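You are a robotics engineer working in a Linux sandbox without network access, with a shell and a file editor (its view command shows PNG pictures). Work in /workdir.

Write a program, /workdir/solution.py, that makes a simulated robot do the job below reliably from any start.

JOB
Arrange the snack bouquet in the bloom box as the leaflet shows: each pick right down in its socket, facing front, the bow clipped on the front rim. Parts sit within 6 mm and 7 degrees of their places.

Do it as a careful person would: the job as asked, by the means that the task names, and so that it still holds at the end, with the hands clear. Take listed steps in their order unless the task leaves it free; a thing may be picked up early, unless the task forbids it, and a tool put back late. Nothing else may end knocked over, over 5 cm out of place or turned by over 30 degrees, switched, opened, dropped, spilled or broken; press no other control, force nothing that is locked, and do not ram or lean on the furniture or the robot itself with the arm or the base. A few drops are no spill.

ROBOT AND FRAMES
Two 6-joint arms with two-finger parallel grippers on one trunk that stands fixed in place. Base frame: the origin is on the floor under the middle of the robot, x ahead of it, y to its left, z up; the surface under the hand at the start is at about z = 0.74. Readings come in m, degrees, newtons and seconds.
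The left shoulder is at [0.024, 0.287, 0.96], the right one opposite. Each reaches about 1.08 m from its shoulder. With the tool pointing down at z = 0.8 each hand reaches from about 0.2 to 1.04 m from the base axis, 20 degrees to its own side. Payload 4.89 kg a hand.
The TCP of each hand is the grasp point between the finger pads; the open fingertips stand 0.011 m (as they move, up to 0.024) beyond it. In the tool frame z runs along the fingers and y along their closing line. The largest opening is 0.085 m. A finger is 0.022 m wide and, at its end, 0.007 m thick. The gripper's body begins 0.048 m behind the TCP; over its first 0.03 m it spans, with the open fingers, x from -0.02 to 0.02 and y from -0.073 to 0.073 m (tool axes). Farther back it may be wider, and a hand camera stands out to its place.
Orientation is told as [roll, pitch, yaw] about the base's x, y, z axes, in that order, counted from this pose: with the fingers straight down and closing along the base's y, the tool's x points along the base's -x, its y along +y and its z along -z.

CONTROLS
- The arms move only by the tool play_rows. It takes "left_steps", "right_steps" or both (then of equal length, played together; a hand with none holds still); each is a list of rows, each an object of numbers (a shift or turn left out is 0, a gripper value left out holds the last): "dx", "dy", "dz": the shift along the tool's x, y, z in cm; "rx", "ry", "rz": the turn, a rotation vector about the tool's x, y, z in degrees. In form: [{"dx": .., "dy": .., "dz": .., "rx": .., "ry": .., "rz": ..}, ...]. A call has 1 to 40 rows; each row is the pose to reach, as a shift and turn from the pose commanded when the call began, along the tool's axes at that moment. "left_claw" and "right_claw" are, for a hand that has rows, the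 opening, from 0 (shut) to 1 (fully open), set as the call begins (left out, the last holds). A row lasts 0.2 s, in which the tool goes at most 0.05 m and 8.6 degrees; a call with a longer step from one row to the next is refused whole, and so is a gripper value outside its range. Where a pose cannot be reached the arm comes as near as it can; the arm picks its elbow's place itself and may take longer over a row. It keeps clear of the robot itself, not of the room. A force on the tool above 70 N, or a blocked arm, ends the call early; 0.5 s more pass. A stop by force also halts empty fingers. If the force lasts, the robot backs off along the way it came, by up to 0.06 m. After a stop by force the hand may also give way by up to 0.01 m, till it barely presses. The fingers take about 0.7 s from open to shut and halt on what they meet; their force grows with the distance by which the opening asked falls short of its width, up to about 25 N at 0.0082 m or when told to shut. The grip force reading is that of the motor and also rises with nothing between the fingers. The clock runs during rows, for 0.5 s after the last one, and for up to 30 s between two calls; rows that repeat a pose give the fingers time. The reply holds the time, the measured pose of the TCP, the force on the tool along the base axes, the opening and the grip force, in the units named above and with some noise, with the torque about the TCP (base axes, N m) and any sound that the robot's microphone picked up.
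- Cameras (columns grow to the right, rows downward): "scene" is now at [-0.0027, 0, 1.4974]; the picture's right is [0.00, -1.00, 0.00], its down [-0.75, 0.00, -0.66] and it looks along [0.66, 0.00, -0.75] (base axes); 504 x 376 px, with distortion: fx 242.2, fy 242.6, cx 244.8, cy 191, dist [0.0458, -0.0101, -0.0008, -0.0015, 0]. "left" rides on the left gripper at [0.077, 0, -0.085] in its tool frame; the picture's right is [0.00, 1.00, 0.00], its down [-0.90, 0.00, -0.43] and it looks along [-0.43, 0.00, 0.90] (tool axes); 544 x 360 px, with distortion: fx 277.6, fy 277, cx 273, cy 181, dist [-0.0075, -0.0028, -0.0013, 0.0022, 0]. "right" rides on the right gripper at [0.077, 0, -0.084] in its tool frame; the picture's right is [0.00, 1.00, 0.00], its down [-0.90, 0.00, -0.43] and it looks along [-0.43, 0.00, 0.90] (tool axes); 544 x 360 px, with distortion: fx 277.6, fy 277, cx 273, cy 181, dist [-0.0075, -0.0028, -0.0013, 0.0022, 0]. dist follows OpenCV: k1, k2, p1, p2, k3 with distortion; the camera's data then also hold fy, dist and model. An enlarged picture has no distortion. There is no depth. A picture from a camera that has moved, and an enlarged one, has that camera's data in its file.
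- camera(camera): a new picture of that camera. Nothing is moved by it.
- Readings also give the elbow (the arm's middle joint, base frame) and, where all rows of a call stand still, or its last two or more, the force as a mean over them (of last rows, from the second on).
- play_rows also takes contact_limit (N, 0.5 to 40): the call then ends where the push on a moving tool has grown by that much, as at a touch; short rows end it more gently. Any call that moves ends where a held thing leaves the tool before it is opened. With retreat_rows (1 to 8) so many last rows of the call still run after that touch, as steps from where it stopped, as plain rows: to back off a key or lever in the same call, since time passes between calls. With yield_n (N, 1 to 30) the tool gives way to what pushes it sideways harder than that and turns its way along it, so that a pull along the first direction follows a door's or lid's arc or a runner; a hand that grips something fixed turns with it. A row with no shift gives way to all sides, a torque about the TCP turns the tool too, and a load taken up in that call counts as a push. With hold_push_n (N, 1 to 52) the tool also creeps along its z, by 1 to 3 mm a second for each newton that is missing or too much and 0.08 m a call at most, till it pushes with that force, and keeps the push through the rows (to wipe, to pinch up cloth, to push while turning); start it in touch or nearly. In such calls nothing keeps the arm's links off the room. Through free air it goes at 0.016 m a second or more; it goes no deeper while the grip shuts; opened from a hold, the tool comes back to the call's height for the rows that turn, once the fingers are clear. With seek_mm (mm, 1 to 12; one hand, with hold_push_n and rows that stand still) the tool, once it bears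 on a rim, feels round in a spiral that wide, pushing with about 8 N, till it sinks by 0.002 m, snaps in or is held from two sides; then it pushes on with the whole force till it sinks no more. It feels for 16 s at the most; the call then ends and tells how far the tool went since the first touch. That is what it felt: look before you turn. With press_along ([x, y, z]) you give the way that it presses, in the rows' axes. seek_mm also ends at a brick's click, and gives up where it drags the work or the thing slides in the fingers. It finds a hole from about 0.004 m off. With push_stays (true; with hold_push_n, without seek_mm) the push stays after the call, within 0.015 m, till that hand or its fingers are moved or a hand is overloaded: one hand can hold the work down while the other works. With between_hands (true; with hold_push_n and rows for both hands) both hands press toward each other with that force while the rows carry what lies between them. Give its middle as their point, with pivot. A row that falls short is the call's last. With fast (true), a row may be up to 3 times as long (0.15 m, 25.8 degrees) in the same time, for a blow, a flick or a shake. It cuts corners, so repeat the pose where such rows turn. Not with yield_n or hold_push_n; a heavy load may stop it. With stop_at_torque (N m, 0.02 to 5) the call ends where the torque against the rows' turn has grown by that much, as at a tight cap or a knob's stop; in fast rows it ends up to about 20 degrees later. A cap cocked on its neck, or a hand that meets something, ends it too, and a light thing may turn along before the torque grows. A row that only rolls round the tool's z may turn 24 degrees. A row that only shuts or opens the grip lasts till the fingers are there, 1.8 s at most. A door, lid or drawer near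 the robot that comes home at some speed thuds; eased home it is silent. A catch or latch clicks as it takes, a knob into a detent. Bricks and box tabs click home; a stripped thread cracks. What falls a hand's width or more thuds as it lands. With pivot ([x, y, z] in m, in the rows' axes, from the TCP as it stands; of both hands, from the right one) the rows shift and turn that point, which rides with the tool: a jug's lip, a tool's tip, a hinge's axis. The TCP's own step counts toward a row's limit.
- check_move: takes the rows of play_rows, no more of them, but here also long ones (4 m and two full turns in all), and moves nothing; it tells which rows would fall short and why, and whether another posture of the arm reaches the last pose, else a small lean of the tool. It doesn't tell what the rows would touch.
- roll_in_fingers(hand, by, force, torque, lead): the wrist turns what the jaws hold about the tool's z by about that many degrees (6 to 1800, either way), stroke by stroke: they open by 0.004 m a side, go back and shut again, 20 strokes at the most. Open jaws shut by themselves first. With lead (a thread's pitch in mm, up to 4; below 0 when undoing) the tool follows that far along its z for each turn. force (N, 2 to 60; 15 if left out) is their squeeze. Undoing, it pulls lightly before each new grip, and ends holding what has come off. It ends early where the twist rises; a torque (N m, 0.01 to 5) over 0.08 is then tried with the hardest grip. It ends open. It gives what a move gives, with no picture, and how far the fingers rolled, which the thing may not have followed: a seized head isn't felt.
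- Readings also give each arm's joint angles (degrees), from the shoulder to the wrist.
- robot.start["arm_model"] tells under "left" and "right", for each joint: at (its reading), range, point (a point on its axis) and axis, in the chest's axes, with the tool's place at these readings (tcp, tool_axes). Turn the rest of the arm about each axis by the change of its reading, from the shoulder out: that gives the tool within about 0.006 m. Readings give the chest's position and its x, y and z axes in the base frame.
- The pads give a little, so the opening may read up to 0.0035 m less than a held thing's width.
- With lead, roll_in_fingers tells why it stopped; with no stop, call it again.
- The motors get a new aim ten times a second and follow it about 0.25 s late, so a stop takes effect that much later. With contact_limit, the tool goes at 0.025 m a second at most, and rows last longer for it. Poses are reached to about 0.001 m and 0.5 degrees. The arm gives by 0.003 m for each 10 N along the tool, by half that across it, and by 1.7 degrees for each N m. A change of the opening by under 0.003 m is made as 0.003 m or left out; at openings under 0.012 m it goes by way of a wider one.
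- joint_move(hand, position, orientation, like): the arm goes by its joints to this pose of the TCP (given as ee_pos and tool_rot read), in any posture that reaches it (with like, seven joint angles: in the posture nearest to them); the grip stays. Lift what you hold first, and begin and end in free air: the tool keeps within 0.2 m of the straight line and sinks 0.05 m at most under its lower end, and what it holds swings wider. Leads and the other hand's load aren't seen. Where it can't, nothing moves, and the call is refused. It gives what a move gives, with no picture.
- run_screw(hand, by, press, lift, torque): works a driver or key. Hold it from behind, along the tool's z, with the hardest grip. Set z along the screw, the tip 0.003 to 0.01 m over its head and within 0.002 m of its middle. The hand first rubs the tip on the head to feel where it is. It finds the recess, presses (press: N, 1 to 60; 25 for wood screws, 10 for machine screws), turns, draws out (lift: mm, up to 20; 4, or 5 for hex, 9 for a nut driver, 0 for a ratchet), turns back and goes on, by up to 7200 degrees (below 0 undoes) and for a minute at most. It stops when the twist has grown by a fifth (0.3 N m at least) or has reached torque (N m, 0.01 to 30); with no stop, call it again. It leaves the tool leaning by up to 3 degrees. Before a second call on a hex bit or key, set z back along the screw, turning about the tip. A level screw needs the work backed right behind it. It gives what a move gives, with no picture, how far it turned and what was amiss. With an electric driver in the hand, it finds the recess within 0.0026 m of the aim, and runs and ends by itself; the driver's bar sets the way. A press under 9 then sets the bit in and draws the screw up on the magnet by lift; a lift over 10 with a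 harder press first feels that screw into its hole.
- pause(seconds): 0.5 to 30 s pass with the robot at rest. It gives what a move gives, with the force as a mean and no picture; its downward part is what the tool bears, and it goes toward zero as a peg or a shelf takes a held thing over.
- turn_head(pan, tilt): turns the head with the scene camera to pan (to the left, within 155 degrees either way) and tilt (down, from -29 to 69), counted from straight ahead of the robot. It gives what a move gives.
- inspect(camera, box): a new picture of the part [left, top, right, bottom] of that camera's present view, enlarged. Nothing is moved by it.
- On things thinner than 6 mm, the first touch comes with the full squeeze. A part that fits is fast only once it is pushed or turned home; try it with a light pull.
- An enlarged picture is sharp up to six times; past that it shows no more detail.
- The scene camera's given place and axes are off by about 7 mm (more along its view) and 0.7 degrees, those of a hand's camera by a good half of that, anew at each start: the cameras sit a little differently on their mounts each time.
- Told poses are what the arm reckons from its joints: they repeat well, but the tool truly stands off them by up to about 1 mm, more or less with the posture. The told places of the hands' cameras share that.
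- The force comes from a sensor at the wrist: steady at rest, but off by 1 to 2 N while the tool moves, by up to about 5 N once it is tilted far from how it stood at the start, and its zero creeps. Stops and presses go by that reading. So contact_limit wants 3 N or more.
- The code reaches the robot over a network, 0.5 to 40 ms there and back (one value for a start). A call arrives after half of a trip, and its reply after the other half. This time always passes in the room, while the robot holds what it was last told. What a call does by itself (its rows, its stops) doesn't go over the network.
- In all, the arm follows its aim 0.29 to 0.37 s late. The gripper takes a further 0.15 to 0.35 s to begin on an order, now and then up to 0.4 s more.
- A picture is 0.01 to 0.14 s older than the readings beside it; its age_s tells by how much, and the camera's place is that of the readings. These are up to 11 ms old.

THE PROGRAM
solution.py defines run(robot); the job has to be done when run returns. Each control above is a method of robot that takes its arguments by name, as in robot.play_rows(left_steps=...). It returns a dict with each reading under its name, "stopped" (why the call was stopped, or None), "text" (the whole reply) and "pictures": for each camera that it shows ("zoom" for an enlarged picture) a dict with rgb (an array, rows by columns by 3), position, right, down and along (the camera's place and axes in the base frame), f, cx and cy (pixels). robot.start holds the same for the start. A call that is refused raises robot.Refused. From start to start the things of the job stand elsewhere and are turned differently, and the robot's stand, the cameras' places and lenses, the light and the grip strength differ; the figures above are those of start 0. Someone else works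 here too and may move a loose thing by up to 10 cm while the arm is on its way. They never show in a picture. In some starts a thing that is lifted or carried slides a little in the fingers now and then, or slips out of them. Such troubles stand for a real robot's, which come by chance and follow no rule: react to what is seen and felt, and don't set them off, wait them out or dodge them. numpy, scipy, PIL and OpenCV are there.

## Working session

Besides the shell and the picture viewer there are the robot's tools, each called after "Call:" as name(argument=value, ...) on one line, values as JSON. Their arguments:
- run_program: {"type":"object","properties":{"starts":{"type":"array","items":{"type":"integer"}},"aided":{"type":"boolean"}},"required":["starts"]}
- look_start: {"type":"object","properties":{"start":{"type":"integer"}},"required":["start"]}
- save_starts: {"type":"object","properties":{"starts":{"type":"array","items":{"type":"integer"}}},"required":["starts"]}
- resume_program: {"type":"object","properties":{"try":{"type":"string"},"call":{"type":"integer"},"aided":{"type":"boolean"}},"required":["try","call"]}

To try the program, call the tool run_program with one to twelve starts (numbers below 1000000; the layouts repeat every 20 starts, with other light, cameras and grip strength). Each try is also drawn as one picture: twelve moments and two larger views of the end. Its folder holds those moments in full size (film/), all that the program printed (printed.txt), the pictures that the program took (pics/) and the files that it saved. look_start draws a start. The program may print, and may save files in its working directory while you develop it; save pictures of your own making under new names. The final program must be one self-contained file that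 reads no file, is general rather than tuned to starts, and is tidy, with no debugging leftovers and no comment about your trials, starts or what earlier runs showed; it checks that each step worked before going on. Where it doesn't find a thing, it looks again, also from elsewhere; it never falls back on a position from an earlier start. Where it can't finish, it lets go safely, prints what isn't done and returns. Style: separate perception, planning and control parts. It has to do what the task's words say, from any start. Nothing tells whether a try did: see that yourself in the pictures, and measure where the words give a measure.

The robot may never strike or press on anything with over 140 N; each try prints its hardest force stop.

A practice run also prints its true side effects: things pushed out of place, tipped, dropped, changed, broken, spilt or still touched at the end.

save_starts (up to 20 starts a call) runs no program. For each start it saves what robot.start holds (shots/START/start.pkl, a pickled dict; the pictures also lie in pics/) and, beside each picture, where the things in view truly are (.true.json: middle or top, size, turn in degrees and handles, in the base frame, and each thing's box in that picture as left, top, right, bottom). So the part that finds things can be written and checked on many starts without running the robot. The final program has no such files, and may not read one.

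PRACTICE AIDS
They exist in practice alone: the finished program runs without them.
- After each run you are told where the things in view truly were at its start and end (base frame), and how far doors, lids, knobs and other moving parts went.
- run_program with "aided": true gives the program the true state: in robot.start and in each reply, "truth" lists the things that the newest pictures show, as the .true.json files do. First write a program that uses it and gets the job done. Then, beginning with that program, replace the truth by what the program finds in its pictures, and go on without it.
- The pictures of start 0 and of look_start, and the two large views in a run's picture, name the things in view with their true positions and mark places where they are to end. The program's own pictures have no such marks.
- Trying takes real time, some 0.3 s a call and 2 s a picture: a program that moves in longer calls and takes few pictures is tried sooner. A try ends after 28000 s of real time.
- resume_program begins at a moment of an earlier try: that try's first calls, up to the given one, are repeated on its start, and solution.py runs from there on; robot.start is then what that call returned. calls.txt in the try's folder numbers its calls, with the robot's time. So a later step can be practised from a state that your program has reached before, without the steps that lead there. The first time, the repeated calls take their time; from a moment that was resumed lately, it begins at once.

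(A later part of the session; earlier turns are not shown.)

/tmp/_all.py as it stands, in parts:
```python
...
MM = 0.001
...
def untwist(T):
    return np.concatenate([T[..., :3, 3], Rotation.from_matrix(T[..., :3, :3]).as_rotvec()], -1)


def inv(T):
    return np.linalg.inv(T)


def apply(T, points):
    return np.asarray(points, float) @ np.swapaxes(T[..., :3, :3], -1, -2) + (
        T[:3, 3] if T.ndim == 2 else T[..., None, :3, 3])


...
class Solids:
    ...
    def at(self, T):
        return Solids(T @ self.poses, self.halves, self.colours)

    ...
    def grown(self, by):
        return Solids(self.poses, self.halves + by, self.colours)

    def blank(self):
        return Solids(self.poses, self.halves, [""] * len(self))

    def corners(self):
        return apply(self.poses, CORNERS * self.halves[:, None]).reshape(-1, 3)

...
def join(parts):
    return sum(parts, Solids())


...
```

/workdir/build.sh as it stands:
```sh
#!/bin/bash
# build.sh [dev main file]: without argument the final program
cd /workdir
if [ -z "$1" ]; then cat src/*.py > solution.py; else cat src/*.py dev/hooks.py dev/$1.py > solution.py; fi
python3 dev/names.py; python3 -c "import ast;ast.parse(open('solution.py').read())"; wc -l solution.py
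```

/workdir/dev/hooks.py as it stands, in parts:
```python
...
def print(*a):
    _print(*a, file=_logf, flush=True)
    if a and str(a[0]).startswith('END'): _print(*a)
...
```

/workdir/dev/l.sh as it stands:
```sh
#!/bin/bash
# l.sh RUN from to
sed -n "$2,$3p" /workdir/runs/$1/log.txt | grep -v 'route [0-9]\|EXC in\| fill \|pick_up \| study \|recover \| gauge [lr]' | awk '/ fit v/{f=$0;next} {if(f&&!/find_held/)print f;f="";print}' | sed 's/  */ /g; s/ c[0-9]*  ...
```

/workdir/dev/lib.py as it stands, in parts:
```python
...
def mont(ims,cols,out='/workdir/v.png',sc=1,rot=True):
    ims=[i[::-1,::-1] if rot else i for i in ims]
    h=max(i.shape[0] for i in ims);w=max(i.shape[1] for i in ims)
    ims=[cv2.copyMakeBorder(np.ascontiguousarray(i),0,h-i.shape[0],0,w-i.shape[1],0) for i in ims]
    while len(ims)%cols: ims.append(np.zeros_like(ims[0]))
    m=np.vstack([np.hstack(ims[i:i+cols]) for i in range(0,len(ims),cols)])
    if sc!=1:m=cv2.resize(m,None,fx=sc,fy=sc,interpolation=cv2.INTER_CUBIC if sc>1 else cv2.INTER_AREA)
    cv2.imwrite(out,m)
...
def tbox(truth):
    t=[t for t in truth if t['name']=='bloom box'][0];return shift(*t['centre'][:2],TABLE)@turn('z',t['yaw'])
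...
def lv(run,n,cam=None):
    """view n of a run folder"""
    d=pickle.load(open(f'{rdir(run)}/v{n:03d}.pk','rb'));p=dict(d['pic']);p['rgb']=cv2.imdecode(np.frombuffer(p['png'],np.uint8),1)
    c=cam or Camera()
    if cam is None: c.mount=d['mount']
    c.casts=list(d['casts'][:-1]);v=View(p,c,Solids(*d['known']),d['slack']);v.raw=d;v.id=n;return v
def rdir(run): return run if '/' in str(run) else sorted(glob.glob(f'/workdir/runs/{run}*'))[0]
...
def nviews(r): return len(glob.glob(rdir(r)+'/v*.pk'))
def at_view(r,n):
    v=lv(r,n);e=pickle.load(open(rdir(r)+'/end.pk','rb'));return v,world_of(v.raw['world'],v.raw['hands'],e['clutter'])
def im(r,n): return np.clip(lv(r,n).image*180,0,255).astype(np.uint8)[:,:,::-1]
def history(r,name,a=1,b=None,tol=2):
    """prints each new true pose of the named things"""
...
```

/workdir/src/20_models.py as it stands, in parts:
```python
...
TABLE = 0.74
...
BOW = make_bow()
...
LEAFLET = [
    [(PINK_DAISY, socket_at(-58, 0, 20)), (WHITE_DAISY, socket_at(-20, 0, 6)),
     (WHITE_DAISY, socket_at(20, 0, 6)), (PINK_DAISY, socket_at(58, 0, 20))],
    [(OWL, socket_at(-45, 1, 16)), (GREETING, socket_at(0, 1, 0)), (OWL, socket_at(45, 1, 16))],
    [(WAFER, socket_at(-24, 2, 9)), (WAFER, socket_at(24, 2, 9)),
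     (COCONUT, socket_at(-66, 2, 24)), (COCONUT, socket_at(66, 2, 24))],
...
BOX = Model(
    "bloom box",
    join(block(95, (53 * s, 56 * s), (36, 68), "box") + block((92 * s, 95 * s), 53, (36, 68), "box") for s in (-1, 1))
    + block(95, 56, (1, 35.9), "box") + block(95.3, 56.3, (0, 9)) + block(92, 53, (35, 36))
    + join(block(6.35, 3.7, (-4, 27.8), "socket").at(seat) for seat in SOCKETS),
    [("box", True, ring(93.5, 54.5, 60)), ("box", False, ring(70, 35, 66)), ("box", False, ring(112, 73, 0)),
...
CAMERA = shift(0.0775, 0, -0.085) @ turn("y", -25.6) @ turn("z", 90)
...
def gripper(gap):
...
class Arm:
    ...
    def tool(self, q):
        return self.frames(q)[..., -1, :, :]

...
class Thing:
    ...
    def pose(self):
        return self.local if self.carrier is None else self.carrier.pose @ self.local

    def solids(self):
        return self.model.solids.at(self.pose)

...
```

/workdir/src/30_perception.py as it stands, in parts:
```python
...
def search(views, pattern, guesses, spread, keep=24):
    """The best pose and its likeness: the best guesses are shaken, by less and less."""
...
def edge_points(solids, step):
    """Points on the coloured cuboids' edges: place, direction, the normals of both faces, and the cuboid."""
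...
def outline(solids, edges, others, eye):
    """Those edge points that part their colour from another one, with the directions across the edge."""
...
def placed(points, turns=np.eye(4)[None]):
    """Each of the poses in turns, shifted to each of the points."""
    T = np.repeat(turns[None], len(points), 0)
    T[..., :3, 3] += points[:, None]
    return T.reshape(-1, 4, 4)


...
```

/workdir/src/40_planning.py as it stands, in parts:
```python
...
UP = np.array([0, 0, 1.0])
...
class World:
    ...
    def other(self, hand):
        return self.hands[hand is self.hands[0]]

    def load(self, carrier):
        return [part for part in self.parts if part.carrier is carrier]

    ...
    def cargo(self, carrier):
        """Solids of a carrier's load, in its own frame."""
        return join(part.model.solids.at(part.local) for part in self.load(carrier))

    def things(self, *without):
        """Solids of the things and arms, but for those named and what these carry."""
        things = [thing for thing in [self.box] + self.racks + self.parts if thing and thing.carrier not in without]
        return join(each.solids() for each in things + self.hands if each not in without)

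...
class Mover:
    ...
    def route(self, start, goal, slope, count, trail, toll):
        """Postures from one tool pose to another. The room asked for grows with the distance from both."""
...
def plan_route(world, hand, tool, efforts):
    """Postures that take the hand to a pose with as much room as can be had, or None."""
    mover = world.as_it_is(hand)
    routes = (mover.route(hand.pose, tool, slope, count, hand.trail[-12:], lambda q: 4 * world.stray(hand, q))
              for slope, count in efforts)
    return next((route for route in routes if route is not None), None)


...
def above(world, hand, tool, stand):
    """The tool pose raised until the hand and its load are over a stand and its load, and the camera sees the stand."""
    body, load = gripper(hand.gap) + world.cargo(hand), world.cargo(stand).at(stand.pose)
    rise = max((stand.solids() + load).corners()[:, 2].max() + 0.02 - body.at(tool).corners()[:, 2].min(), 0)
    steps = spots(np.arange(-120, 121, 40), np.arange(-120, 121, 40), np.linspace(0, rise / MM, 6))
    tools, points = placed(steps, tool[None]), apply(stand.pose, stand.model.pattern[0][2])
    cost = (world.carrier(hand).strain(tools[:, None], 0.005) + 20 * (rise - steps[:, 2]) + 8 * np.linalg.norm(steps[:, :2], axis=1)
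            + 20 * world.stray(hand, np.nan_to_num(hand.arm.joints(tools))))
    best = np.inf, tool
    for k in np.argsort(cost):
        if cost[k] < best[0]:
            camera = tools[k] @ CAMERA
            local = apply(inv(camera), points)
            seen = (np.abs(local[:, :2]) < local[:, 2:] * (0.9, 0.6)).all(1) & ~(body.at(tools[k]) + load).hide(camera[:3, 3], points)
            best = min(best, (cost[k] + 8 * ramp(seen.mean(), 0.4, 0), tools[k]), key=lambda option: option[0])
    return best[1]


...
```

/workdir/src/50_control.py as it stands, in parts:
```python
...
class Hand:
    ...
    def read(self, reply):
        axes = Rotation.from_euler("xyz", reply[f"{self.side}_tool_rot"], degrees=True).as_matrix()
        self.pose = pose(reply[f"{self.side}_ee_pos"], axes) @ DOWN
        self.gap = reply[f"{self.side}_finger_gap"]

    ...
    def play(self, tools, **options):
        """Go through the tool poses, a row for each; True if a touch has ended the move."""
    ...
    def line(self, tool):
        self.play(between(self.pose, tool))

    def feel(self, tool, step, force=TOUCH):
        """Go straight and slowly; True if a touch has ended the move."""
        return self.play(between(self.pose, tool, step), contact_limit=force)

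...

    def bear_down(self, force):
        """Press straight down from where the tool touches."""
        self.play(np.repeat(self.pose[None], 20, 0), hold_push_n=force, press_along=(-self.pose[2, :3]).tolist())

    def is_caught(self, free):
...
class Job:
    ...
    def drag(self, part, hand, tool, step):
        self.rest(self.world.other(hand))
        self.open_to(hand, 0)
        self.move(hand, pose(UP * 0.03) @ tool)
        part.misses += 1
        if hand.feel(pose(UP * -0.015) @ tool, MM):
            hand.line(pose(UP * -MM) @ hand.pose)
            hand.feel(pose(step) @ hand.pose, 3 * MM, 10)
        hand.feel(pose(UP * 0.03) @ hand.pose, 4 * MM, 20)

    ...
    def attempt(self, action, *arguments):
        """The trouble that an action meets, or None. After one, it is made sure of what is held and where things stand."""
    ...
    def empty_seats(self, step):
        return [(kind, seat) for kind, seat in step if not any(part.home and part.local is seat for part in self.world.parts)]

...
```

```bash
cd /workdir && cat > /tmp/a.py <<'EOF'
import glob,re,collections
c=collections.Counter()
for r in sorted(glob.glob('/workdir/runs/02[0356]*')):
    try:L=open(r+'/log.txt').read().split('\n')
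    except: continue
    out=[]
    for i,l in enumerate(L):
        if 'STOP' in l and 'left the tool' in l:
            ph=None
            for x in L[i::-1]:
                m=re.search(r'(gauge moved|set_in \w+ .*|hand_over \w+ .*|take \w+ .*|pinch .*|lay_down .*| force | fit )',x)
                if m: ph=m[1].split()[0];break
            k=next(re.search(r'(?:set_in|hand_over|take|lay_down) \w+ (.*)|pinch (.*)',x) for x in L[i::-1] if re.search(r'(?:set_in|hand_over|take|lay_down) \w+ (.*)|pinch (.*)',x))
            out.append(ph+':'+(k[1] or k[2])[:7]);c[ph]+=1
    print(r[-11:],out)
print(c)
EOF
python3 /tmp/a.py
```

```text
020_start20 []
020_start21 []
020_start22 ['gauge:wafer']
020_start23 []
020_start27 ['gauge:white d', 'set_in:money', 'gauge:money', 'hand_over:money']
020_start29 []
020_start31 []
020_start34 ['gauge:white d']
020_start36 ['set_in:greetin']
/020_start5 ['set_in:white d', 'set_in:coconut']
023_start36 []
025_start10 []
025_start12 []
025_start13 ['gauge:pink da', 'fit:bow']
025_start17 []
025_start18 ['set_in:white d', 'set_in:white d', 'hand_over:white d', 'set_in:wafer', 'gauge:wafer', 'gauge:money', 'set_in:money', 'fit:money', 'set_in:money']
025_start19 []
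/025_start2 ['set_in:coconut', 'set_in:money', 'fit:bow']
/025_start4 ['pinch:white d', 'gauge:white d']
/025_start6 ['gauge:pink da']
/025_start7 ['hand_over:pink da', 'set_in:owl', 'set_in:owl']
026_start24 []
026_start28 ['force:bow', 'set_in:stopped']
026_start33 []
026_start40 ['set_in:wafer', 'set_in:wafer', 'set_in:money']
026_start43 ['set_in:white d', 'gauge:white d', 'pinch:bow rig']
026_start47 []
026_start49 []
026_start51 ['force:bow']
026_start54 []
026_start56 ['gauge:bow', 'gauge:bow']
Counter({'set_in': 18, 'gauge': 12, 'hand_over': 3, 'fit': 3, 'pinch': 2, 'force': 2})
```

```bash
cd /workdir && cat dev/t_drops.py | head -30; python3 dev/t_drops.py '025*' 2>&1 | cut -c1-170 | tail -60; grep -c "is not where it was" runs/02[0356]*/log.txt | grep -v ":0"
```

```text
exec(open('/workdir/dev/lib.py').read())
for r in sorted(glob.glob('/workdir/runs/'+sys.argv[1])):
    L=open(r+'/log.txt').read().split('\n');ctx='';g=0
    for i,l in enumerate(L):
        m=re.search(r' (set_in|hand_over|lay_down|take) (left|right) (.*)| (pinch) (.*) (left|right)',l)
        if m and 'EXC' not in l: ctx=m[1] or m[4];kind=(m[3] or m[5]).strip();g=0
        if 'gauge moved' in l: g=1
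        if ' DROP ' in l or l.startswith('Trouble') and 'held thing' in l:
            W=at_line(r,i);B=W.box.pose;fr=re.search(r'<\[(.*)\]',l);o='%s %s %-9s %s%d %s'%(r[-11:].replace('_start','/'),'inj' if fr else 'NAT',kind[:9],ctx[:4],g,apply(inv(B),np.array(fr[1].split(),float)/1e3).__mul__(100).round() if fr else '')
            res=[];at=None
            for l2 in L[i+2:]:
                m=re.search(r'find_(loose|standing) v\S+ %s -> \(?<\[(.*)\] \S+ ?([\d.]*)'%kind if kind!='bow' else r'find_(bow) v\S+ -> \(<\[(.*)\] \S+ ([\d.]*)',l2)
                if m and at is None and (not m[3] or float(m[3])>.15): at=(apply(inv(B),np.array(m[2].split(),float)/1e3)*100).round()
                if l2.startswith('Trouble') and kind in l2: res.append(l2.split()[1]+l2.split()[2][:3]+l2.split()[4][:4])
                m=re.search(r' (set_in|drag|take|pinch) (left |right )?%s'%kind,l2)
                if m and 'EXC' not in l2:
                    res.append(m[1][:4])
                    if m[1]=='set_in': break
            print(o,'->',at,' '.join(k for k,_ in itertools.groupby(res))[:60])
025/10 inj white dai set_1 [-14.  -1.  11.] -> [-15.  -0.   1.] pinc set_
025/10 inj pink dais set_1 [-15.  -2.  14.] -> [-15.   0.   1.] pinc set_
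025/10 inj owl       set_1 [  1. -17.  10.] -> [  1. -18.   0.] pinc thefinnot pinc thefinnot pinc thefinnot pinc thefinnot 
025/13 inj pink dais set_0 [-10.  13.   7.] -> [-10.  12.   0.] pinc set_
025/13 NAT pink dais hand1  -> [-14.  18.   0.] pinc set_
025/13 NAT bow       set_1  -> None 
025/17 inj owl       set_0 [  1. -18.   8.] -> [  3. -19.   2.] pinc set_
025/17 inj owl       set_1 [ 2. -5. 29.] -> [ -4. -14.  -2.] nowaypick theowlnot pinc set_
025/17 inj bow       set_0 [-12. -17.  10.] -> [-14. -11.   1.] pinc set_
025/18 NAT white dai set_0  -> [  5. -14.   2.] pinc set_
025/18 NAT white dai set_0  -> [ 37. -14.   2.] pinc thefinnot pinc thefinnot pinc thefinnot pinc set_
025/18 NAT white dai hand0  -> [ -8. -13.   2.] pinc thefinnot pinc thefinnot pinc thefinnot pinc set_
025/18 NAT wafer     set_0  -> [-12.   7.   3.] take set_
025/18 NAT wafer     set_1  -> [  8. -10.   1.] pinc set_
025/18 NAT money     set_1  -> [ -4. -12.   0.] take thefinsome take set_
025/18 NAT money     set_0  -> [ -0. -18.   1.] pinc thefinnot take pinc thefinnot take set_
025/18 NAT money     take0  -> [-17.   6.   2.] pinc thefinnot take set_
025/18 inj money     set_0 [10. -8. 23.] -> [10. -8.  0.] pinc set_
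025/18 NAT money     set_0  -> [ 20. -14.   0.] 
025/19 inj white dai set_0 [ 5. 16.  7.] -> [ 5. 15.  1.] pinc set_
/025/2 inj white dai set_0 [16. -3. 18.] -> [12.  5.  1.] pinc thefinnot set_
/025/2 inj owl       set_0 [13. -9. 16.] -> [13. -9.  0.] pinc set_
/025/2 NAT coconut   set_0  -> [-17.   7.   4.] nowaypick take set_
/025/2 inj money     set_0 [-15.   7.  18.] -> [-17.   5.   7.] pinc set_
/025/2 NAT money     set_0  -> [-13.  28.   1.] pinc set_
/025/2 NAT bow       set_1  -> [ -8. -20.   1.] 
/025/4 inj white dai set_0 [ 16. -11.   7.] -> [21. -9.  3.] take thefinnot take set_
/025/4 inj white dai set_1 [  6. -18.   7.] -> [  6. -18.   1.] pinc thefinnot pinc thefinnot pinc thefinnot pinc thefinnot 
/025/4 NAT white dai pinc0  -> [  7. -20.   2.] pinc thefinnot pinc set_
/025/4 NAT white dai hand1  -> [ 10. -23.   0.] pinc set_
/025/4 inj owl       set_1 [ 6. -6. 17.] -> [ 7. -7.  1.] nowaypick
/025/6 NAT pink dais hand1  -> [ -8. -20.   0.] pinc thepinis pinc thepinis pinc set_
/025/6 inj coconut   set_0 [-13.  -5.  21.] -> [-21. -20.   3.] pinc set_
/025/7 inj pink dais set_0 [ 13. -17.  15.] -> [ 22. -12.   2.] nowaypick take thefinnot pinc set_
/025/7 NAT pink dais hand0  -> [  5. -14.   0.] pinc set_
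/025/7 NAT owl       set_0  -> [30. -8.  2.] take set_
/025/7 NAT owl       set_0  -> None set_
runs/020_start34/log.txt:3
runs/020_start5/log.txt:3
runs/025_start13/log.txt:3
runs/025_start17/log.txt:3
runs/025_start18/log.txt:18
runs/025_start4/log.txt:18
runs/025_start7/log.txt:18
runs/026_start51/log.txt:2
```

```bash
cd /workdir && cat > /tmp/a.py <<'EOF'
exec(open('/workdir/dev/lib.py').read())
for r in ['020_start34','020_start5','025_start13','025_start17','025_start18','025_start4','025_start7','026_start51']:
    L=open(rdir(r)+'/log.txt').read().split('\n')
    i=next(i for i,l in enumerate(L) if l.startswith('Trouble') and 'is not where it was' in l)
    print(r,L[i]);print('   '+' | '.join(re.sub(' +',' ',x)[:60] for x in L[i-8:i] if 'EXC' not in x))
EOF
python3 /tmp/a.py
```

```text
020_start34 Trouble: the bloom box is not where it was.
    2227 c892 fit v217-219 -> Fit([420.79 -1.45 830.31] 29.2 sh |  2227 c892 fit v217-219 -> Fit([420.77 -1.37 830.26] 29.2 sh |  2227 c892 fit v217-219 -> Fit([420.79 -1.45 830.3 ] 29.2 sh |  2227 c892 gauge moved [-0.03 -0.68 -0.01] [ 3.1 0.67 -0.89] |  2232 c893 route 5 0.15 0.2s [30. 30.] |  2243 c898 fit v220-220 -> Fit([630.71 50.32 740. ] 66.7 sh 
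020_start5 Trouble: the flower rack is not where it was.
    335 c145 force [0.4 0.3 0.4] |  343 c147 force [0.9 0.3 4.2] |  348 c148 touch, left [ 0.26 -0.02 9.51] F [0.1, 0.1, 2.8] g |  353 c150 fill pink daisy |  353 c150 take right pink daisy |  360 c154 fit v45-45 -> Fit([ 620.41 -255.03 740. ] -97.1 sh
025_start13 Trouble: the bloom box is not where it was.
   Trouble: no free way for the left hand. |  1939 c784 fill bow |  1939 c784 press_home bow |  1939 c784 plan_press bow -> (left <[ 5. -71. 91.] -0>)  |  1943 c787 fit v167-167 -> Fit([639.92 -96.59 740. ] 107.2 s
025_start17 Trouble: the bloom box is not where it was.
    2066 c856 force [ 1. -5.2 2.3] |  2069 c858 force [ 0.8 -4.2 0.5] |  2072 c860 force [ 0.3 -3.7 -1.2] |  2082 c863 press_home bow |  2082 c863 plan_press bow -> (right <[ -0. -79. 86.] 180>)  |  2089 c867 fit v198-198 -> Fit([712.34 48.34 740. ] 5.9 sh 0
025_start18 Trouble: the bloom box is not where it was.
    1413 c577 fit v133-135 -> Fit([ 440.99 -210.94 800.22] -118 |  1413 c577 fit v133-135 -> Fit([ 440.21 -209.59 792.72] -119 |  1413 c577 fit v133-135 -> Fit([ 440.94 -210.83 806.12] -119 |  1413 c577 find_held v133-135 wafer -> <[ 441. -210. 798.] - |  1413 c577 gauge moved [ 0.11 -0.08 -1.7 ] [-0.43 2.64 1.21] |  1424 c581 fit v136-136 -> Fit([584.93 -65.69 740. ] -88.4 s
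025_start4 Trouble: the bloom box is not where it was.
    2498 c964 fit v244-246 -> Fit([542.74 3.96 799.08] -30.7 sh |  2498 c964 fit v244-246 -> Fit([542.42 1.74 811.77] -31.1 sh |  2498 c964 find_held v244-246 bow -> <[541. 3. 802.] -31>  |  2498 c964 gauge moved [-5.58 0.95 2.46] [ 1.02 3.31 -0.89]  |  2506 c967 fit v247-247 -> Fit([744.41 80.17 740. ] -84.3 sh |  2511 c970 fit v248-248 -> Fit([744.41 80.17 740. ] -84.3 sh
025_start7 Trouble: the flower rack is not where it was.
    1043 c415 force [-0.7 -0.1 1. ] |  1048 c416 touch, left [ 2.08 -0.08 11.66] F [-1.5, 0.0, 1.1 |  1050 c417 touch, left [ 1.63 0.27 11.51] F [-0.4, 0.3, 1.2] |  1056 c419 fill greeting |  1056 c419 take right greeting |  1061 c422 fit v112-112 -> Fit([ 566.04 -190.62 740. ] -101.
026_start51 Trouble: the bloom box is not where it was.
    2708 c1068 find_bow v283-285 -> (<[252. 363. 865.] -10> 0.0 |  2722 c1074 find_bow v286-288 -> (<[536. 553. 822.] -162> 0. |  2738 c1080 find_bow v289-291 -> (<[586. 462. 859.] 111> 0.0 |  2754 c1086 find_bow v292-294 -> (<[337. 550. 827.] -163> 0. | the bow is nowhere to be seen |  2754 c1086 audit  |  2775 c1095 fit v295-298 -> Fit([604.64 -62.82 740. ] -38.3 
```

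```bash
cd /workdir && cat > /tmp/a.py <<'EOF'
exec(open('/workdir/dev/lib.py').read())
for r in sorted(glob.glob('/workdir/runs/02[0356]*')):
    last={};out=[]
    for n in range(1,nviews(r)+1):
        d=pickle.load(open(f'{r}/v{n:03d}.pk','rb'))
        for t in d['truth'] or []:
            if 'pick' in t['name'] or 'bow' in t['name'] or 'daisy' in t['name']: continue
            c=np.array(t['centre'])*1000;p=last.setdefault(t['name'],[])
            if n>12 and p and min(np.linalg.norm(c-x) for x in p)>8: out.append('%s v%d t%d %dmm'%(t['name'],n,d['t'],min(np.linalg.norm(c-x) for x in p)))
            p.append(c)
    print(r[-11:],out)
print(set(t['name'] for t in d['truth']))
EOF
python3 /tmp/a.py 2>&1 | grep -v '\[\]'
```

```text
020_start34 ['bloom box v217 t2221 14mm']
026_start51 ['bloom box v205 t2178 9mm', 'bloom box v334 t3011 9mm']
{'coconut pick', 'pink daisy pick', 'clip-on bow', 'owl pick', 'money pick', 'wafer pick', 'bloom box', 'white daisy pick', 'greeting pick'}
```

```bash
cd /workdir && cat > /tmp/a.py <<'EOF'
exec(open('/workdir/dev/lib.py').read())
history('020_start5','bow',1,60);print();history('025_start7','bow',1,130);print();history('020_start34','bloom');print();history('025_start18','bloom');print();history('025_start4','bloom')
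EOF
python3 /tmp/a.py; dev/l.sh 026_start51 1 100000 | awk '$1>560 && $1<660' | head -30
```

```text
v1 t8 clip-on  [529, -196, 786, -97, 1]
v40 t314 clip-on  [501, -161, 786, -95, 2]

v1 t8 clip-on  [483, -120, 786, -104, 1]
v107 t1010 clip-on  [486, -125, 786, -102, 2]

v1 t8 bloom bo [630, 52, 774, 66, 0]
v217 t2221 bloom bo [643, 45, 774, 66, 0]

v1 t8 bloom bo [585, -68, 774, -88, 0]

v1 t8 bloom bo [746, 79, 774, -84, 0]
 563 hunt white daisy
 578 find_loose v66-68 white daisy -> (<[ 602. -320. 789.] -46> 0.382) 
 596 find_loose v69-71 white daisy -> (<[ 604. -318. 789.] -46> 0.438) 
 596 fit v69-71 -> Fit([ 602.57 -319.38 790.22] -45.4 sh 0.83 n 259) 
 615 find_loose v72-74 white daisy -> (<[ 601. -320. 788.] -44> 0.384) 
 615 fit v72-74 -> Fit([ 603.17 -319.8 789.92] -45.3 sh 0.83 n 263) 
 615 plan_rescue white daisy -> (right <[ 1. 15. 14.] -147> 0.008 0.022) 
 615 pinch white daisy right
 627 presence v75-75 white daisy -> 1.000 
 635 closed right 4.0 20.2 [-0.9, -0.1, -1.0]
 639 hand_over right white daisy
```

```bash
cd /workdir && cat > dev/t_direct.py <<'EOF'
exec(open('/workdir/dev/lib.py').read())
import collections
R=collections.defaultdict(list)
def path(W,h,part,goals):
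    P=[];p0=h.pose
    for g in goals:
        r=plan_route(W,h,g,[(0.15,120),(0.1,300),(0.05,400)])
        if r is None: h.pose=p0;return None
        q=np.vstack([np.linspace(a,b,15) for a,b in zip(r,r[1:])]);P.append((h.arm.tool(q)@part.local)[:,:3,3]);h.pose=g
    h.pose=p0;P=np.vstack(P);d=np.linalg.norm(np.diff(P,axis=0),axis=1);B=apply(inv(W.box.pose),P[1:])
    return d.sum(),P[:,2].max()-TABLE,d[(abs(B[:,:2])<(.11,.07)).all(1)].sum()
for r in sorted(glob.glob('/workdir/runs/'+sys.argv[1])):
    L=open(r+'/log.txt').read()
    for m in re.finditer(r'find_held v\d+-(\d+) ([a-z ]+) -> <.*\n.*gauge moved.*\n(?:.*route.*\n)*.*fit v.*\n(?:.*route.*\n)*.*fit v(\d+)-',L):
        n=int(m[1]);v,W=at_view(r,n);v2,W2=at_view(r,int(m[3]))
        h=[h for h in W.hands if W.load(h)][0];part=W.load(h)[0];h2=W2.hands[W.hands.index(h)];part.local=W2.load(h2)[0].local;o=W.other(h);o.pose=o.home
        cam=h.pose@CAMERA;T=W.box.pose;sol=BOX.solids+W.cargo(W.box).grown(.002).blank()
        known=W.things(W.box,*W.hands)+h.solids()+W.cargo(h).at(h.pose).grown(.003)
        c=inv(T)@cam;pts,_,_=outline(sol,edge_points(sol,3*MM),known.at(inv(T)),c[:3,3]);l=apply(inv(c),pts);vis=(abs(l[:,:2])<l[:,2:]*(.95,.62)).all(1).sum()
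        a=path(W,h,part,[above(W,h,h2.pose,W.box),h2.pose]);b=path(W,h,part,[h2.pose])
        if a and b:R[m[2]].append([vis>=60,*a,*b])
        else: print(r,n,m[2],a,b)
for k,x in R.items(): print('%-12s'%k,len(x),np.mean(x,0))
EOF
time python3 dev/t_direct.py '026_start[345]*'
```

```text
/workdir/runs/026_start43 169 coconut None (np.float64(0.47631230591679635), np.float64(0.2291083200107491), np.float64(0.13946914532458835))
pink daisy   15 [0.6  0.33 0.16 0.16 0.32 0.17 0.13]
white daisy  16 [0.69 0.32 0.18 0.16 0.22 0.13 0.09]
owl          18 [0.72 0.43 0.21 0.27 0.38 0.19 0.19]
greeting     8 [0.75 0.42 0.22 0.25 0.43 0.22 0.24]
wafer        17 [0.47 0.55 0.26 0.35 0.47 0.23 0.27]
coconut      18 [0.22 0.64 0.28 0.3  0.55 0.25 0.12]
money        27 [0.41 0.66 0.31 0.35 0.56 0.27 0.22]
bow          7 [0.29 0.66 0.35 0.06 0.29 0.17 0.04]
real	0m53.112s
user	0m53.018s
sys	0m0.276s
```

```bash
cd /workdir && cat > /tmp/e.py <<'EOF'
import sys;sys.path.insert(0,'/workdir/dev');from ed import *
sub(L,'''    """The tool pose raised until the hand and its load are over a stand and its load, and the camera sees the stand."""
    body, load = gripper(hand.gap) + world.cargo(hand), world.cargo(stand).at(stand.pose)
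    rise = max((stand.solids() + load).corners()[:, 2].max() + 0.02 - body.at(tool).corners()[:, 2].min(), 0)
''','''    """The tool pose raised until the hand and its load are over a stand and its load, and the camera sees the stand.

    The bow goes on in front of the picks, and need not be lifted over them.
    """
    body, load = gripper(hand.gap) + world.cargo(hand), world.cargo(stand).at(stand.pose)
    under = stand.solids() if any(part.model is BOW for part in world.load(hand)) else stand.solids() + load
    rise = max(under.corners()[:, 2].max() + 0.02 - body.at(tool).corners()[:, 2].min(), 0)
''')
sub(C,'''    def bear_down(self, force):
        """Press straight down from where the tool touches."""
        self.play(np.repeat(self.pose[None], 20, 0), hold_push_n=force, press_along=(-self.pose[2, :3]).tolist())
''','''    def bear_down(self, force, step=(0, 0, 0)):
        """Press straight down from where the tool touches, and keep that up through a level step."""
        way = placed(np.outer(np.clip(np.linspace(-0.4, 1, 32), 0, 1), step), self.pose[None])
        self.play(way, hold_push_n=force, press_along=(-self.pose[2, :3]).tolist())
''')
sub(C,'''            hand.line(pose(UP * -MM) @ hand.pose)
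            hand.feel(pose(step) @ hand.pose, 3 * MM, 10)
''','''            hand.bear_down(6, step)
''')
EOF
python3 /tmp/e.py; cat > /tmp/a.py <<'EOF'
exec(open('/workdir/dev/lib.py').read())
for r in sorted(glob.glob('/workdir/runs/02[056]*')):
    L=open(r+'/log.txt').read()
    for m in re.finditer(r'find_held v\d+-(\d+) (bow) -> <.*\n.*gauge moved.*\n(?:.*route.*\n)*.*fit v.*\n(?:.*route.*\n)*.*fit v(\d+)-',L):
        n=int(m[1]);v,W=at_view(r,n);v2,W2=at_view(r,int(m[3]))
        h=[h for h in W.hands if W.load(h)][0];part=W.load(h)[0];h2=W2.hands[W.hands.index(h)];part.local=W2.load(h2)[0].local;o=W.other(h);o.pose=o.home
        h.pose=above(W,h,h2.pose,W.box)
        cam=h.pose@CAMERA;T=W.box.pose;sol=BOX.solids+W.cargo(W.box).grown(.002).blank()
        known=W.things(W.box,*W.hands)+h.solids()+W.cargo(h).at(h.pose).grown(.003)
        c=inv(T)@cam;pts,_,_=outline(sol,edge_points(sol,3*MM),known.at(inv(T)),c[:3,3]);l=apply(inv(c),pts);vis=(abs(l[:,:2])<l[:,2:]*(.95,.62)).all(1).sum()
        print(r[-11:],vis,((inv(T)@h.pose-inv(T)@h2.pose)[:3,3]*1000).round(),(c[:3,3]*1000).round(), (untwist(inv(tbox(lv(r,1).raw['truth']))@at_view(r,int(m[3])+1)[1].box.pose)*1000)[[0,1,5]])
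EOF
python3 /tmp/a.py; grep -n "drag" runs/026_start40/log.txt | head -4; dev/l.sh 026_start40 1 400 | grep -B6 -A12 -m1 " drag "
```

```text
025_start10 56 [ 0.  0. 29.] [  -2. -187.  181.] [-0.54  1.16 -8.35]
025_start12 56 [ 0.  0. 28.] [  -2. -188.  182.] [  1.63  -0.65 -11.52]
025_start13 66 [ 0.  0. 30.] [   5. -206.  156.] [-0.6  -0.31 -2.93]
025_start17 47 [-40.   5.  29.] [ -47. -172.  195.] [ -0.29   0.01 -11.67]
025_start17 54 [ 0.  0. 29.] [   5. -193.  168.] [ -0.5    9.02 -30.89]
025_start19 56 [ 0.  0. 29.] [  -1. -189.  183.] [ 0.77  0.22 -7.71]
/025_start4 83 [-127.  -68.   29.] [-124. -258.  180.] [-1.33 -1.46 -6.08]
/025_start4 52 [ 0.  0. 29.] [   2. -192.  180.] [-1.44 -1.33 -6.06]
/025_start4 52 [ 0.  0. 29.] [   4. -191.  179.] [-1.47 -1.54 -6.02]
/025_start4 53 [ 0.  0. 28.] [   5. -192.  181.] [-1.39 -1.43 -6.25]
/025_start4 52 [ 0.  0. 29.] [   6. -192.  179.] [-1.29 -1.55 -6.33]
/025_start4 52 [ 0.  0. 29.] [   5. -192.  179.] [-1.47 -1.46 -6.24]
/025_start6 53 [ 0.  0. 29.] [   3. -191.  181.] [ -2.7   -0.07 -10.25]
026_start24 63 [ 0.  0. 29.] [   1. -208.  151.] [  1.8   -0.28 -16.7 ]
026_start28 61 [ 0.  0. 30.] [  -2. -209.  154.] [  0.96  -0.13 -17.73]
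026_start28 50 [ 0.  0. 29.] [   0. -197.  173.] [  1.03  -0.61 -19.04]
026_start28 47 [-67. -44.  23.] [ -57. -229.  178.] [  1.06  -0.24 -13.19]
026_start33 53 [ 0.  0. 29.] [   3. -194.  174.] [  0.13  -0.89 -12.33]
026_start40 164 [ 0.  0. 29.] [  2. -68. 223.] [ -3.27   0.51 -10.5 ]
026_start43 49 [ 0.  0. 29.] [  -0. -198.  166.] [ 0.27 -0.51 11.37]
026_start47 56 [ 0.  0. 29.] [ -14. -198.  166.] [-1.11 -1.75  4.06]
026_start49 63 [ 0.  0. 29.] [  -1. -206.  153.] [ 0.93 -0.38 -3.82]
026_start51 120 [ 81. -39.  51.] [ 136. -111.  223.] [-1.46 -0.43  3.75]
026_start54 61 [ 0.  0. 30.] [  -0. -208.  152.] [-1.3   0.37  2.45]
121:  498 c211    plan_drag pink daisy ->  
131:  519 c217    plan_drag pink daisy ->  
141:  540 c223    plan_drag pink daisy -> (right <[773. -53. 781.] -90>) 
142:  540 c223    drag pink daisy right
 519 plan_drag pink daisy -> 
Trouble: no way to pick up the pink daisy where it lies.
 540 find_loose v64-66 pink daisy -> (<[835. -11. 768.] 119> 0.485) 
 540 fit v64-66 -> Fit([834.52 -9.73 766.05] 123.8 sh 0.97 n 164) 
 540 plan_rescue pink daisy -> 
 540 plan_drag pink daisy -> (right <[773. -53. 781.] -90>) 
 540 drag pink daisy right
 545 closed right 0.0 24.1 [-1.6, -0.9, 0.2]
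 561 touch, left [ 5.07 0.2 12.07] F [-2.5, -0.8, -0.4] gap 0.0
 586 find_loose v67-69 pink daisy -> (<[835. -8. 765.] 124> 0.495) 
 586 fit v67-69 -> Fit([833.78 -5.62 764.46] 130.9 sh 0.95 n 166) 
 586 plan_rescue pink daisy -> 
 586 plan_drag pink daisy -> (right <[775. -53. 782.] 90>) 
 586 drag pink daisy right
 592 closed right 0.0 16.9 [-0.5, -0.4, 1.3]
 603 touch, left [-4.74 0.14 11. ] F [-1.8, -0.4, 0.1] gap 0.0
 632 find_loose v70-72 pink daisy -> (<[834. -3. 764.] 127> 0.478) 
 632 fit v70-72 -> Fit([832.99 -1.64 763.2 ] 132.2 sh 0.96 n 164) 
 632 plan_rescue pink daisy -> 
```

```bash
cd /workdir && cat > dev/go_fill.py <<'EOF'
def go(job):
    step = next(s for s in LEAFLET if job.empty_seats(s)); kind = job.world.load(None)[0].model
    kind, seat = [e for e in job.empty_seats(step) if e[0] is kind][0]
    for k in range(3):
        if job.attempt(job.fill, kind, seat, k) is None: break
EOF
python3 dev/mkres.py 026_start40 66 go_fill; python3 - <<'EOF'
exec(open('/workdir/dev/lib.py').read())
mont([im('026_start40',n) for n in (64,65,66)],3)
EOF
```

```text
unused zlib
unused _run
2189 solution.py
```

Call:
resume_program(try="026_start40", call=223, aided=true)

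```text
start 40: the program ran to its end; ended at 656 s after 38 calls; force stops 0; side effects: none; picture: runs/027_start40/film.png
truly, at the start (base frame, m): bloom box middle [0.691, -0.006, 0.774], turned 39.0 degrees; pink daisy pick middle [0.834, -0.244, 0.801], turned -31.0 degrees; white daisy pick middle [0.783, -0.143, 0.801], turned -31.0 degrees; white daisy pick middle [0.865, -0.192, 0.801], turned -31.0 degrees; pink daisy pick middle [0.814, -0.092, 0.801], turned -31.0 degrees; owl pick middle [0.848, -0.035, 0.828], turned -31.0 degrees; greeting pick middle [0.899, -0.136, 0.823], turned -31.0 degrees; owl pick middle [0.93, -0.085, 0.828], turned -31.0 degrees; coconut pick middle [0.422, 0.168, 0.837], turned -73.0 degrees; wafer pick middle [0.479, 0.186, 0.848], turned -73.0 degrees; wafer pick middle [0.507, 0.094, 0.848], turned -73.0 degrees; coconut pick middle [0.437, 0.039, 0.763], turned 55.0 degrees; money pick middle [0.54, 0.205, 0.874], turned -73.0 degrees; money pick middle [0.569, 0.113, 0.874], turned -73.0 degrees; money pick middle [0.597, 0.223, 0.874], turned -73.0 degrees; clip-on bow middle [0.752, -0.193, 0.786], turned -31.0 degrees
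truly, at the end (base frame, m): bloom box middle [0.69, -0.007, 0.774], turned 38.0 degrees; pink daisy pick middle [0.66, -0.088, 0.821], turned 35.0 degrees; white daisy pick middle [0.698, -0.058, 0.823], turned 38.0 degrees; white daisy pick middle [0.737, -0.027, 0.823], turned 35.0 degrees; pink daisy pick middle [0.793, -0.025, 0.755], turned 127.0 degrees; owl pick middle [0.847, -0.035, 0.828], turned -31.0 degrees; greeting pick middle [0.899, -0.136, 0.823], turned -31.0 degrees; owl pick middle [0.93, -0.085, 0.828], turned -31.0 degrees; coconut pick middle [0.422, 0.168, 0.837], turned -73.0 degrees; wafer pick middle [0.479, 0.186, 0.848], turned -73.0 degrees; wafer pick middle [0.507, 0.094, 0.848], turned -73.0 degrees; coconut pick middle [0.437, 0.039, 0.763], turned 55.0 degrees; money pick middle [0.54, 0.205, 0.874], turned -73.0 degrees; money pick middle [0.569, 0.113, 0.874], turned -73.0 degrees; money pick middle [0.597, 0.223, 0.874], turned -73.0 degrees; clip-on bow middle [0.753, -0.193, 0.786], turned -31.0 degrees
END
```

View /workdir/v.png

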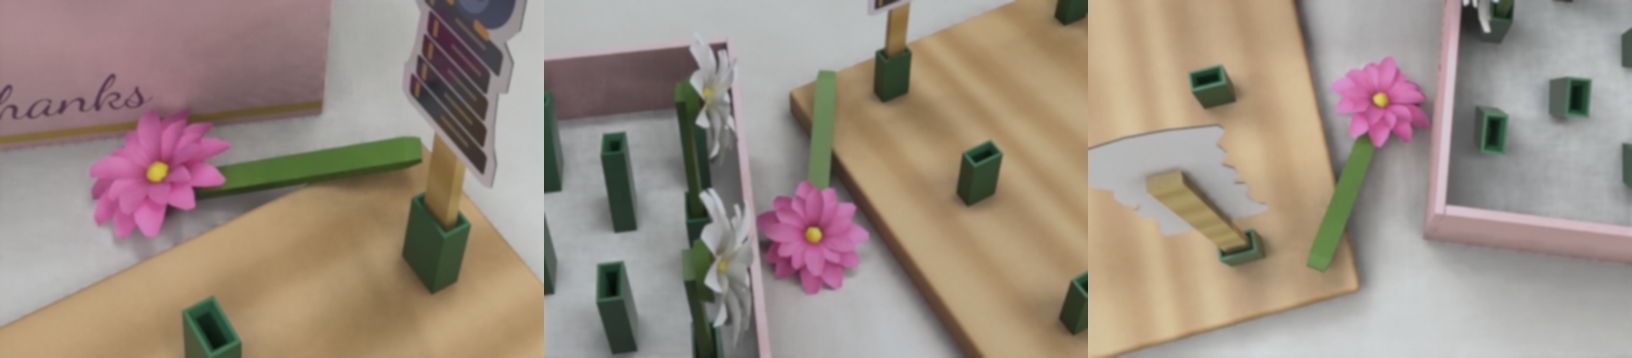

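```bash
cd /workdir && dev/l.sh 027_start40 1 100
```

```text
 558 find_loose v1-3 pink daisy -> (<[835. -9. 768.] 120> 0.493) 
 558 fit v1-3 -> Fit([834.53 -9.71 766.46] 117.4 sh 0.97 n 155) 
 558 plan_rescue pink daisy -> 
 558 plan_drag pink daisy -> 
Trouble: no way to pick up the pink daisy where it lies.
 579 find_loose v4-6 pink daisy -> (<[835. -12. 768.] 121> 0.500) 
 579 fit v4-6 -> Fit([834.54 -9.79 766.08] 127.9 sh 0.97 n 167) 
 579 plan_rescue pink daisy -> 
 579 plan_drag pink daisy -> (right <[774. -54. 782.] -90>) 
 579 drag pink daisy right
 585 closed right 0.0 25.5 [-0.8, -0.7, 0.1]
 601 touch, left [ 4.39 -0.58 10.96] F [-2.5, 0.1, -0.3] gap 0.0
 636 find_loose v7-9 pink daisy -> (<[830. 2. 763.] 126> 0.508) 
 636 fit v7-9 -> Fit([830.03 1.59 760.5 ] 126.1 sh 0.94 n 161) 
 636 plan_rescue pink daisy -> 
 636 plan_drag pink daisy -> 
Trouble: no way to pick up the pink daisy where it lies.
 656 find_loose v10-12 pink daisy -> (<[830. 1. 763.] 127> 0.522) 
 656 fit v10-12 -> Fit([829.92 1.65 760.34] 127.5 sh 0.96 n 163) 
 656 plan_rescue pink daisy -> 
 656 plan_drag pink daisy -> 
Trouble: no way to pick up the pink daisy where it lies.
END
```

```bash
cd /workdir && ./build.sh main_try && cp -r src dev/src_run028
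```

```text
unused zlib
2169 solution.py
```

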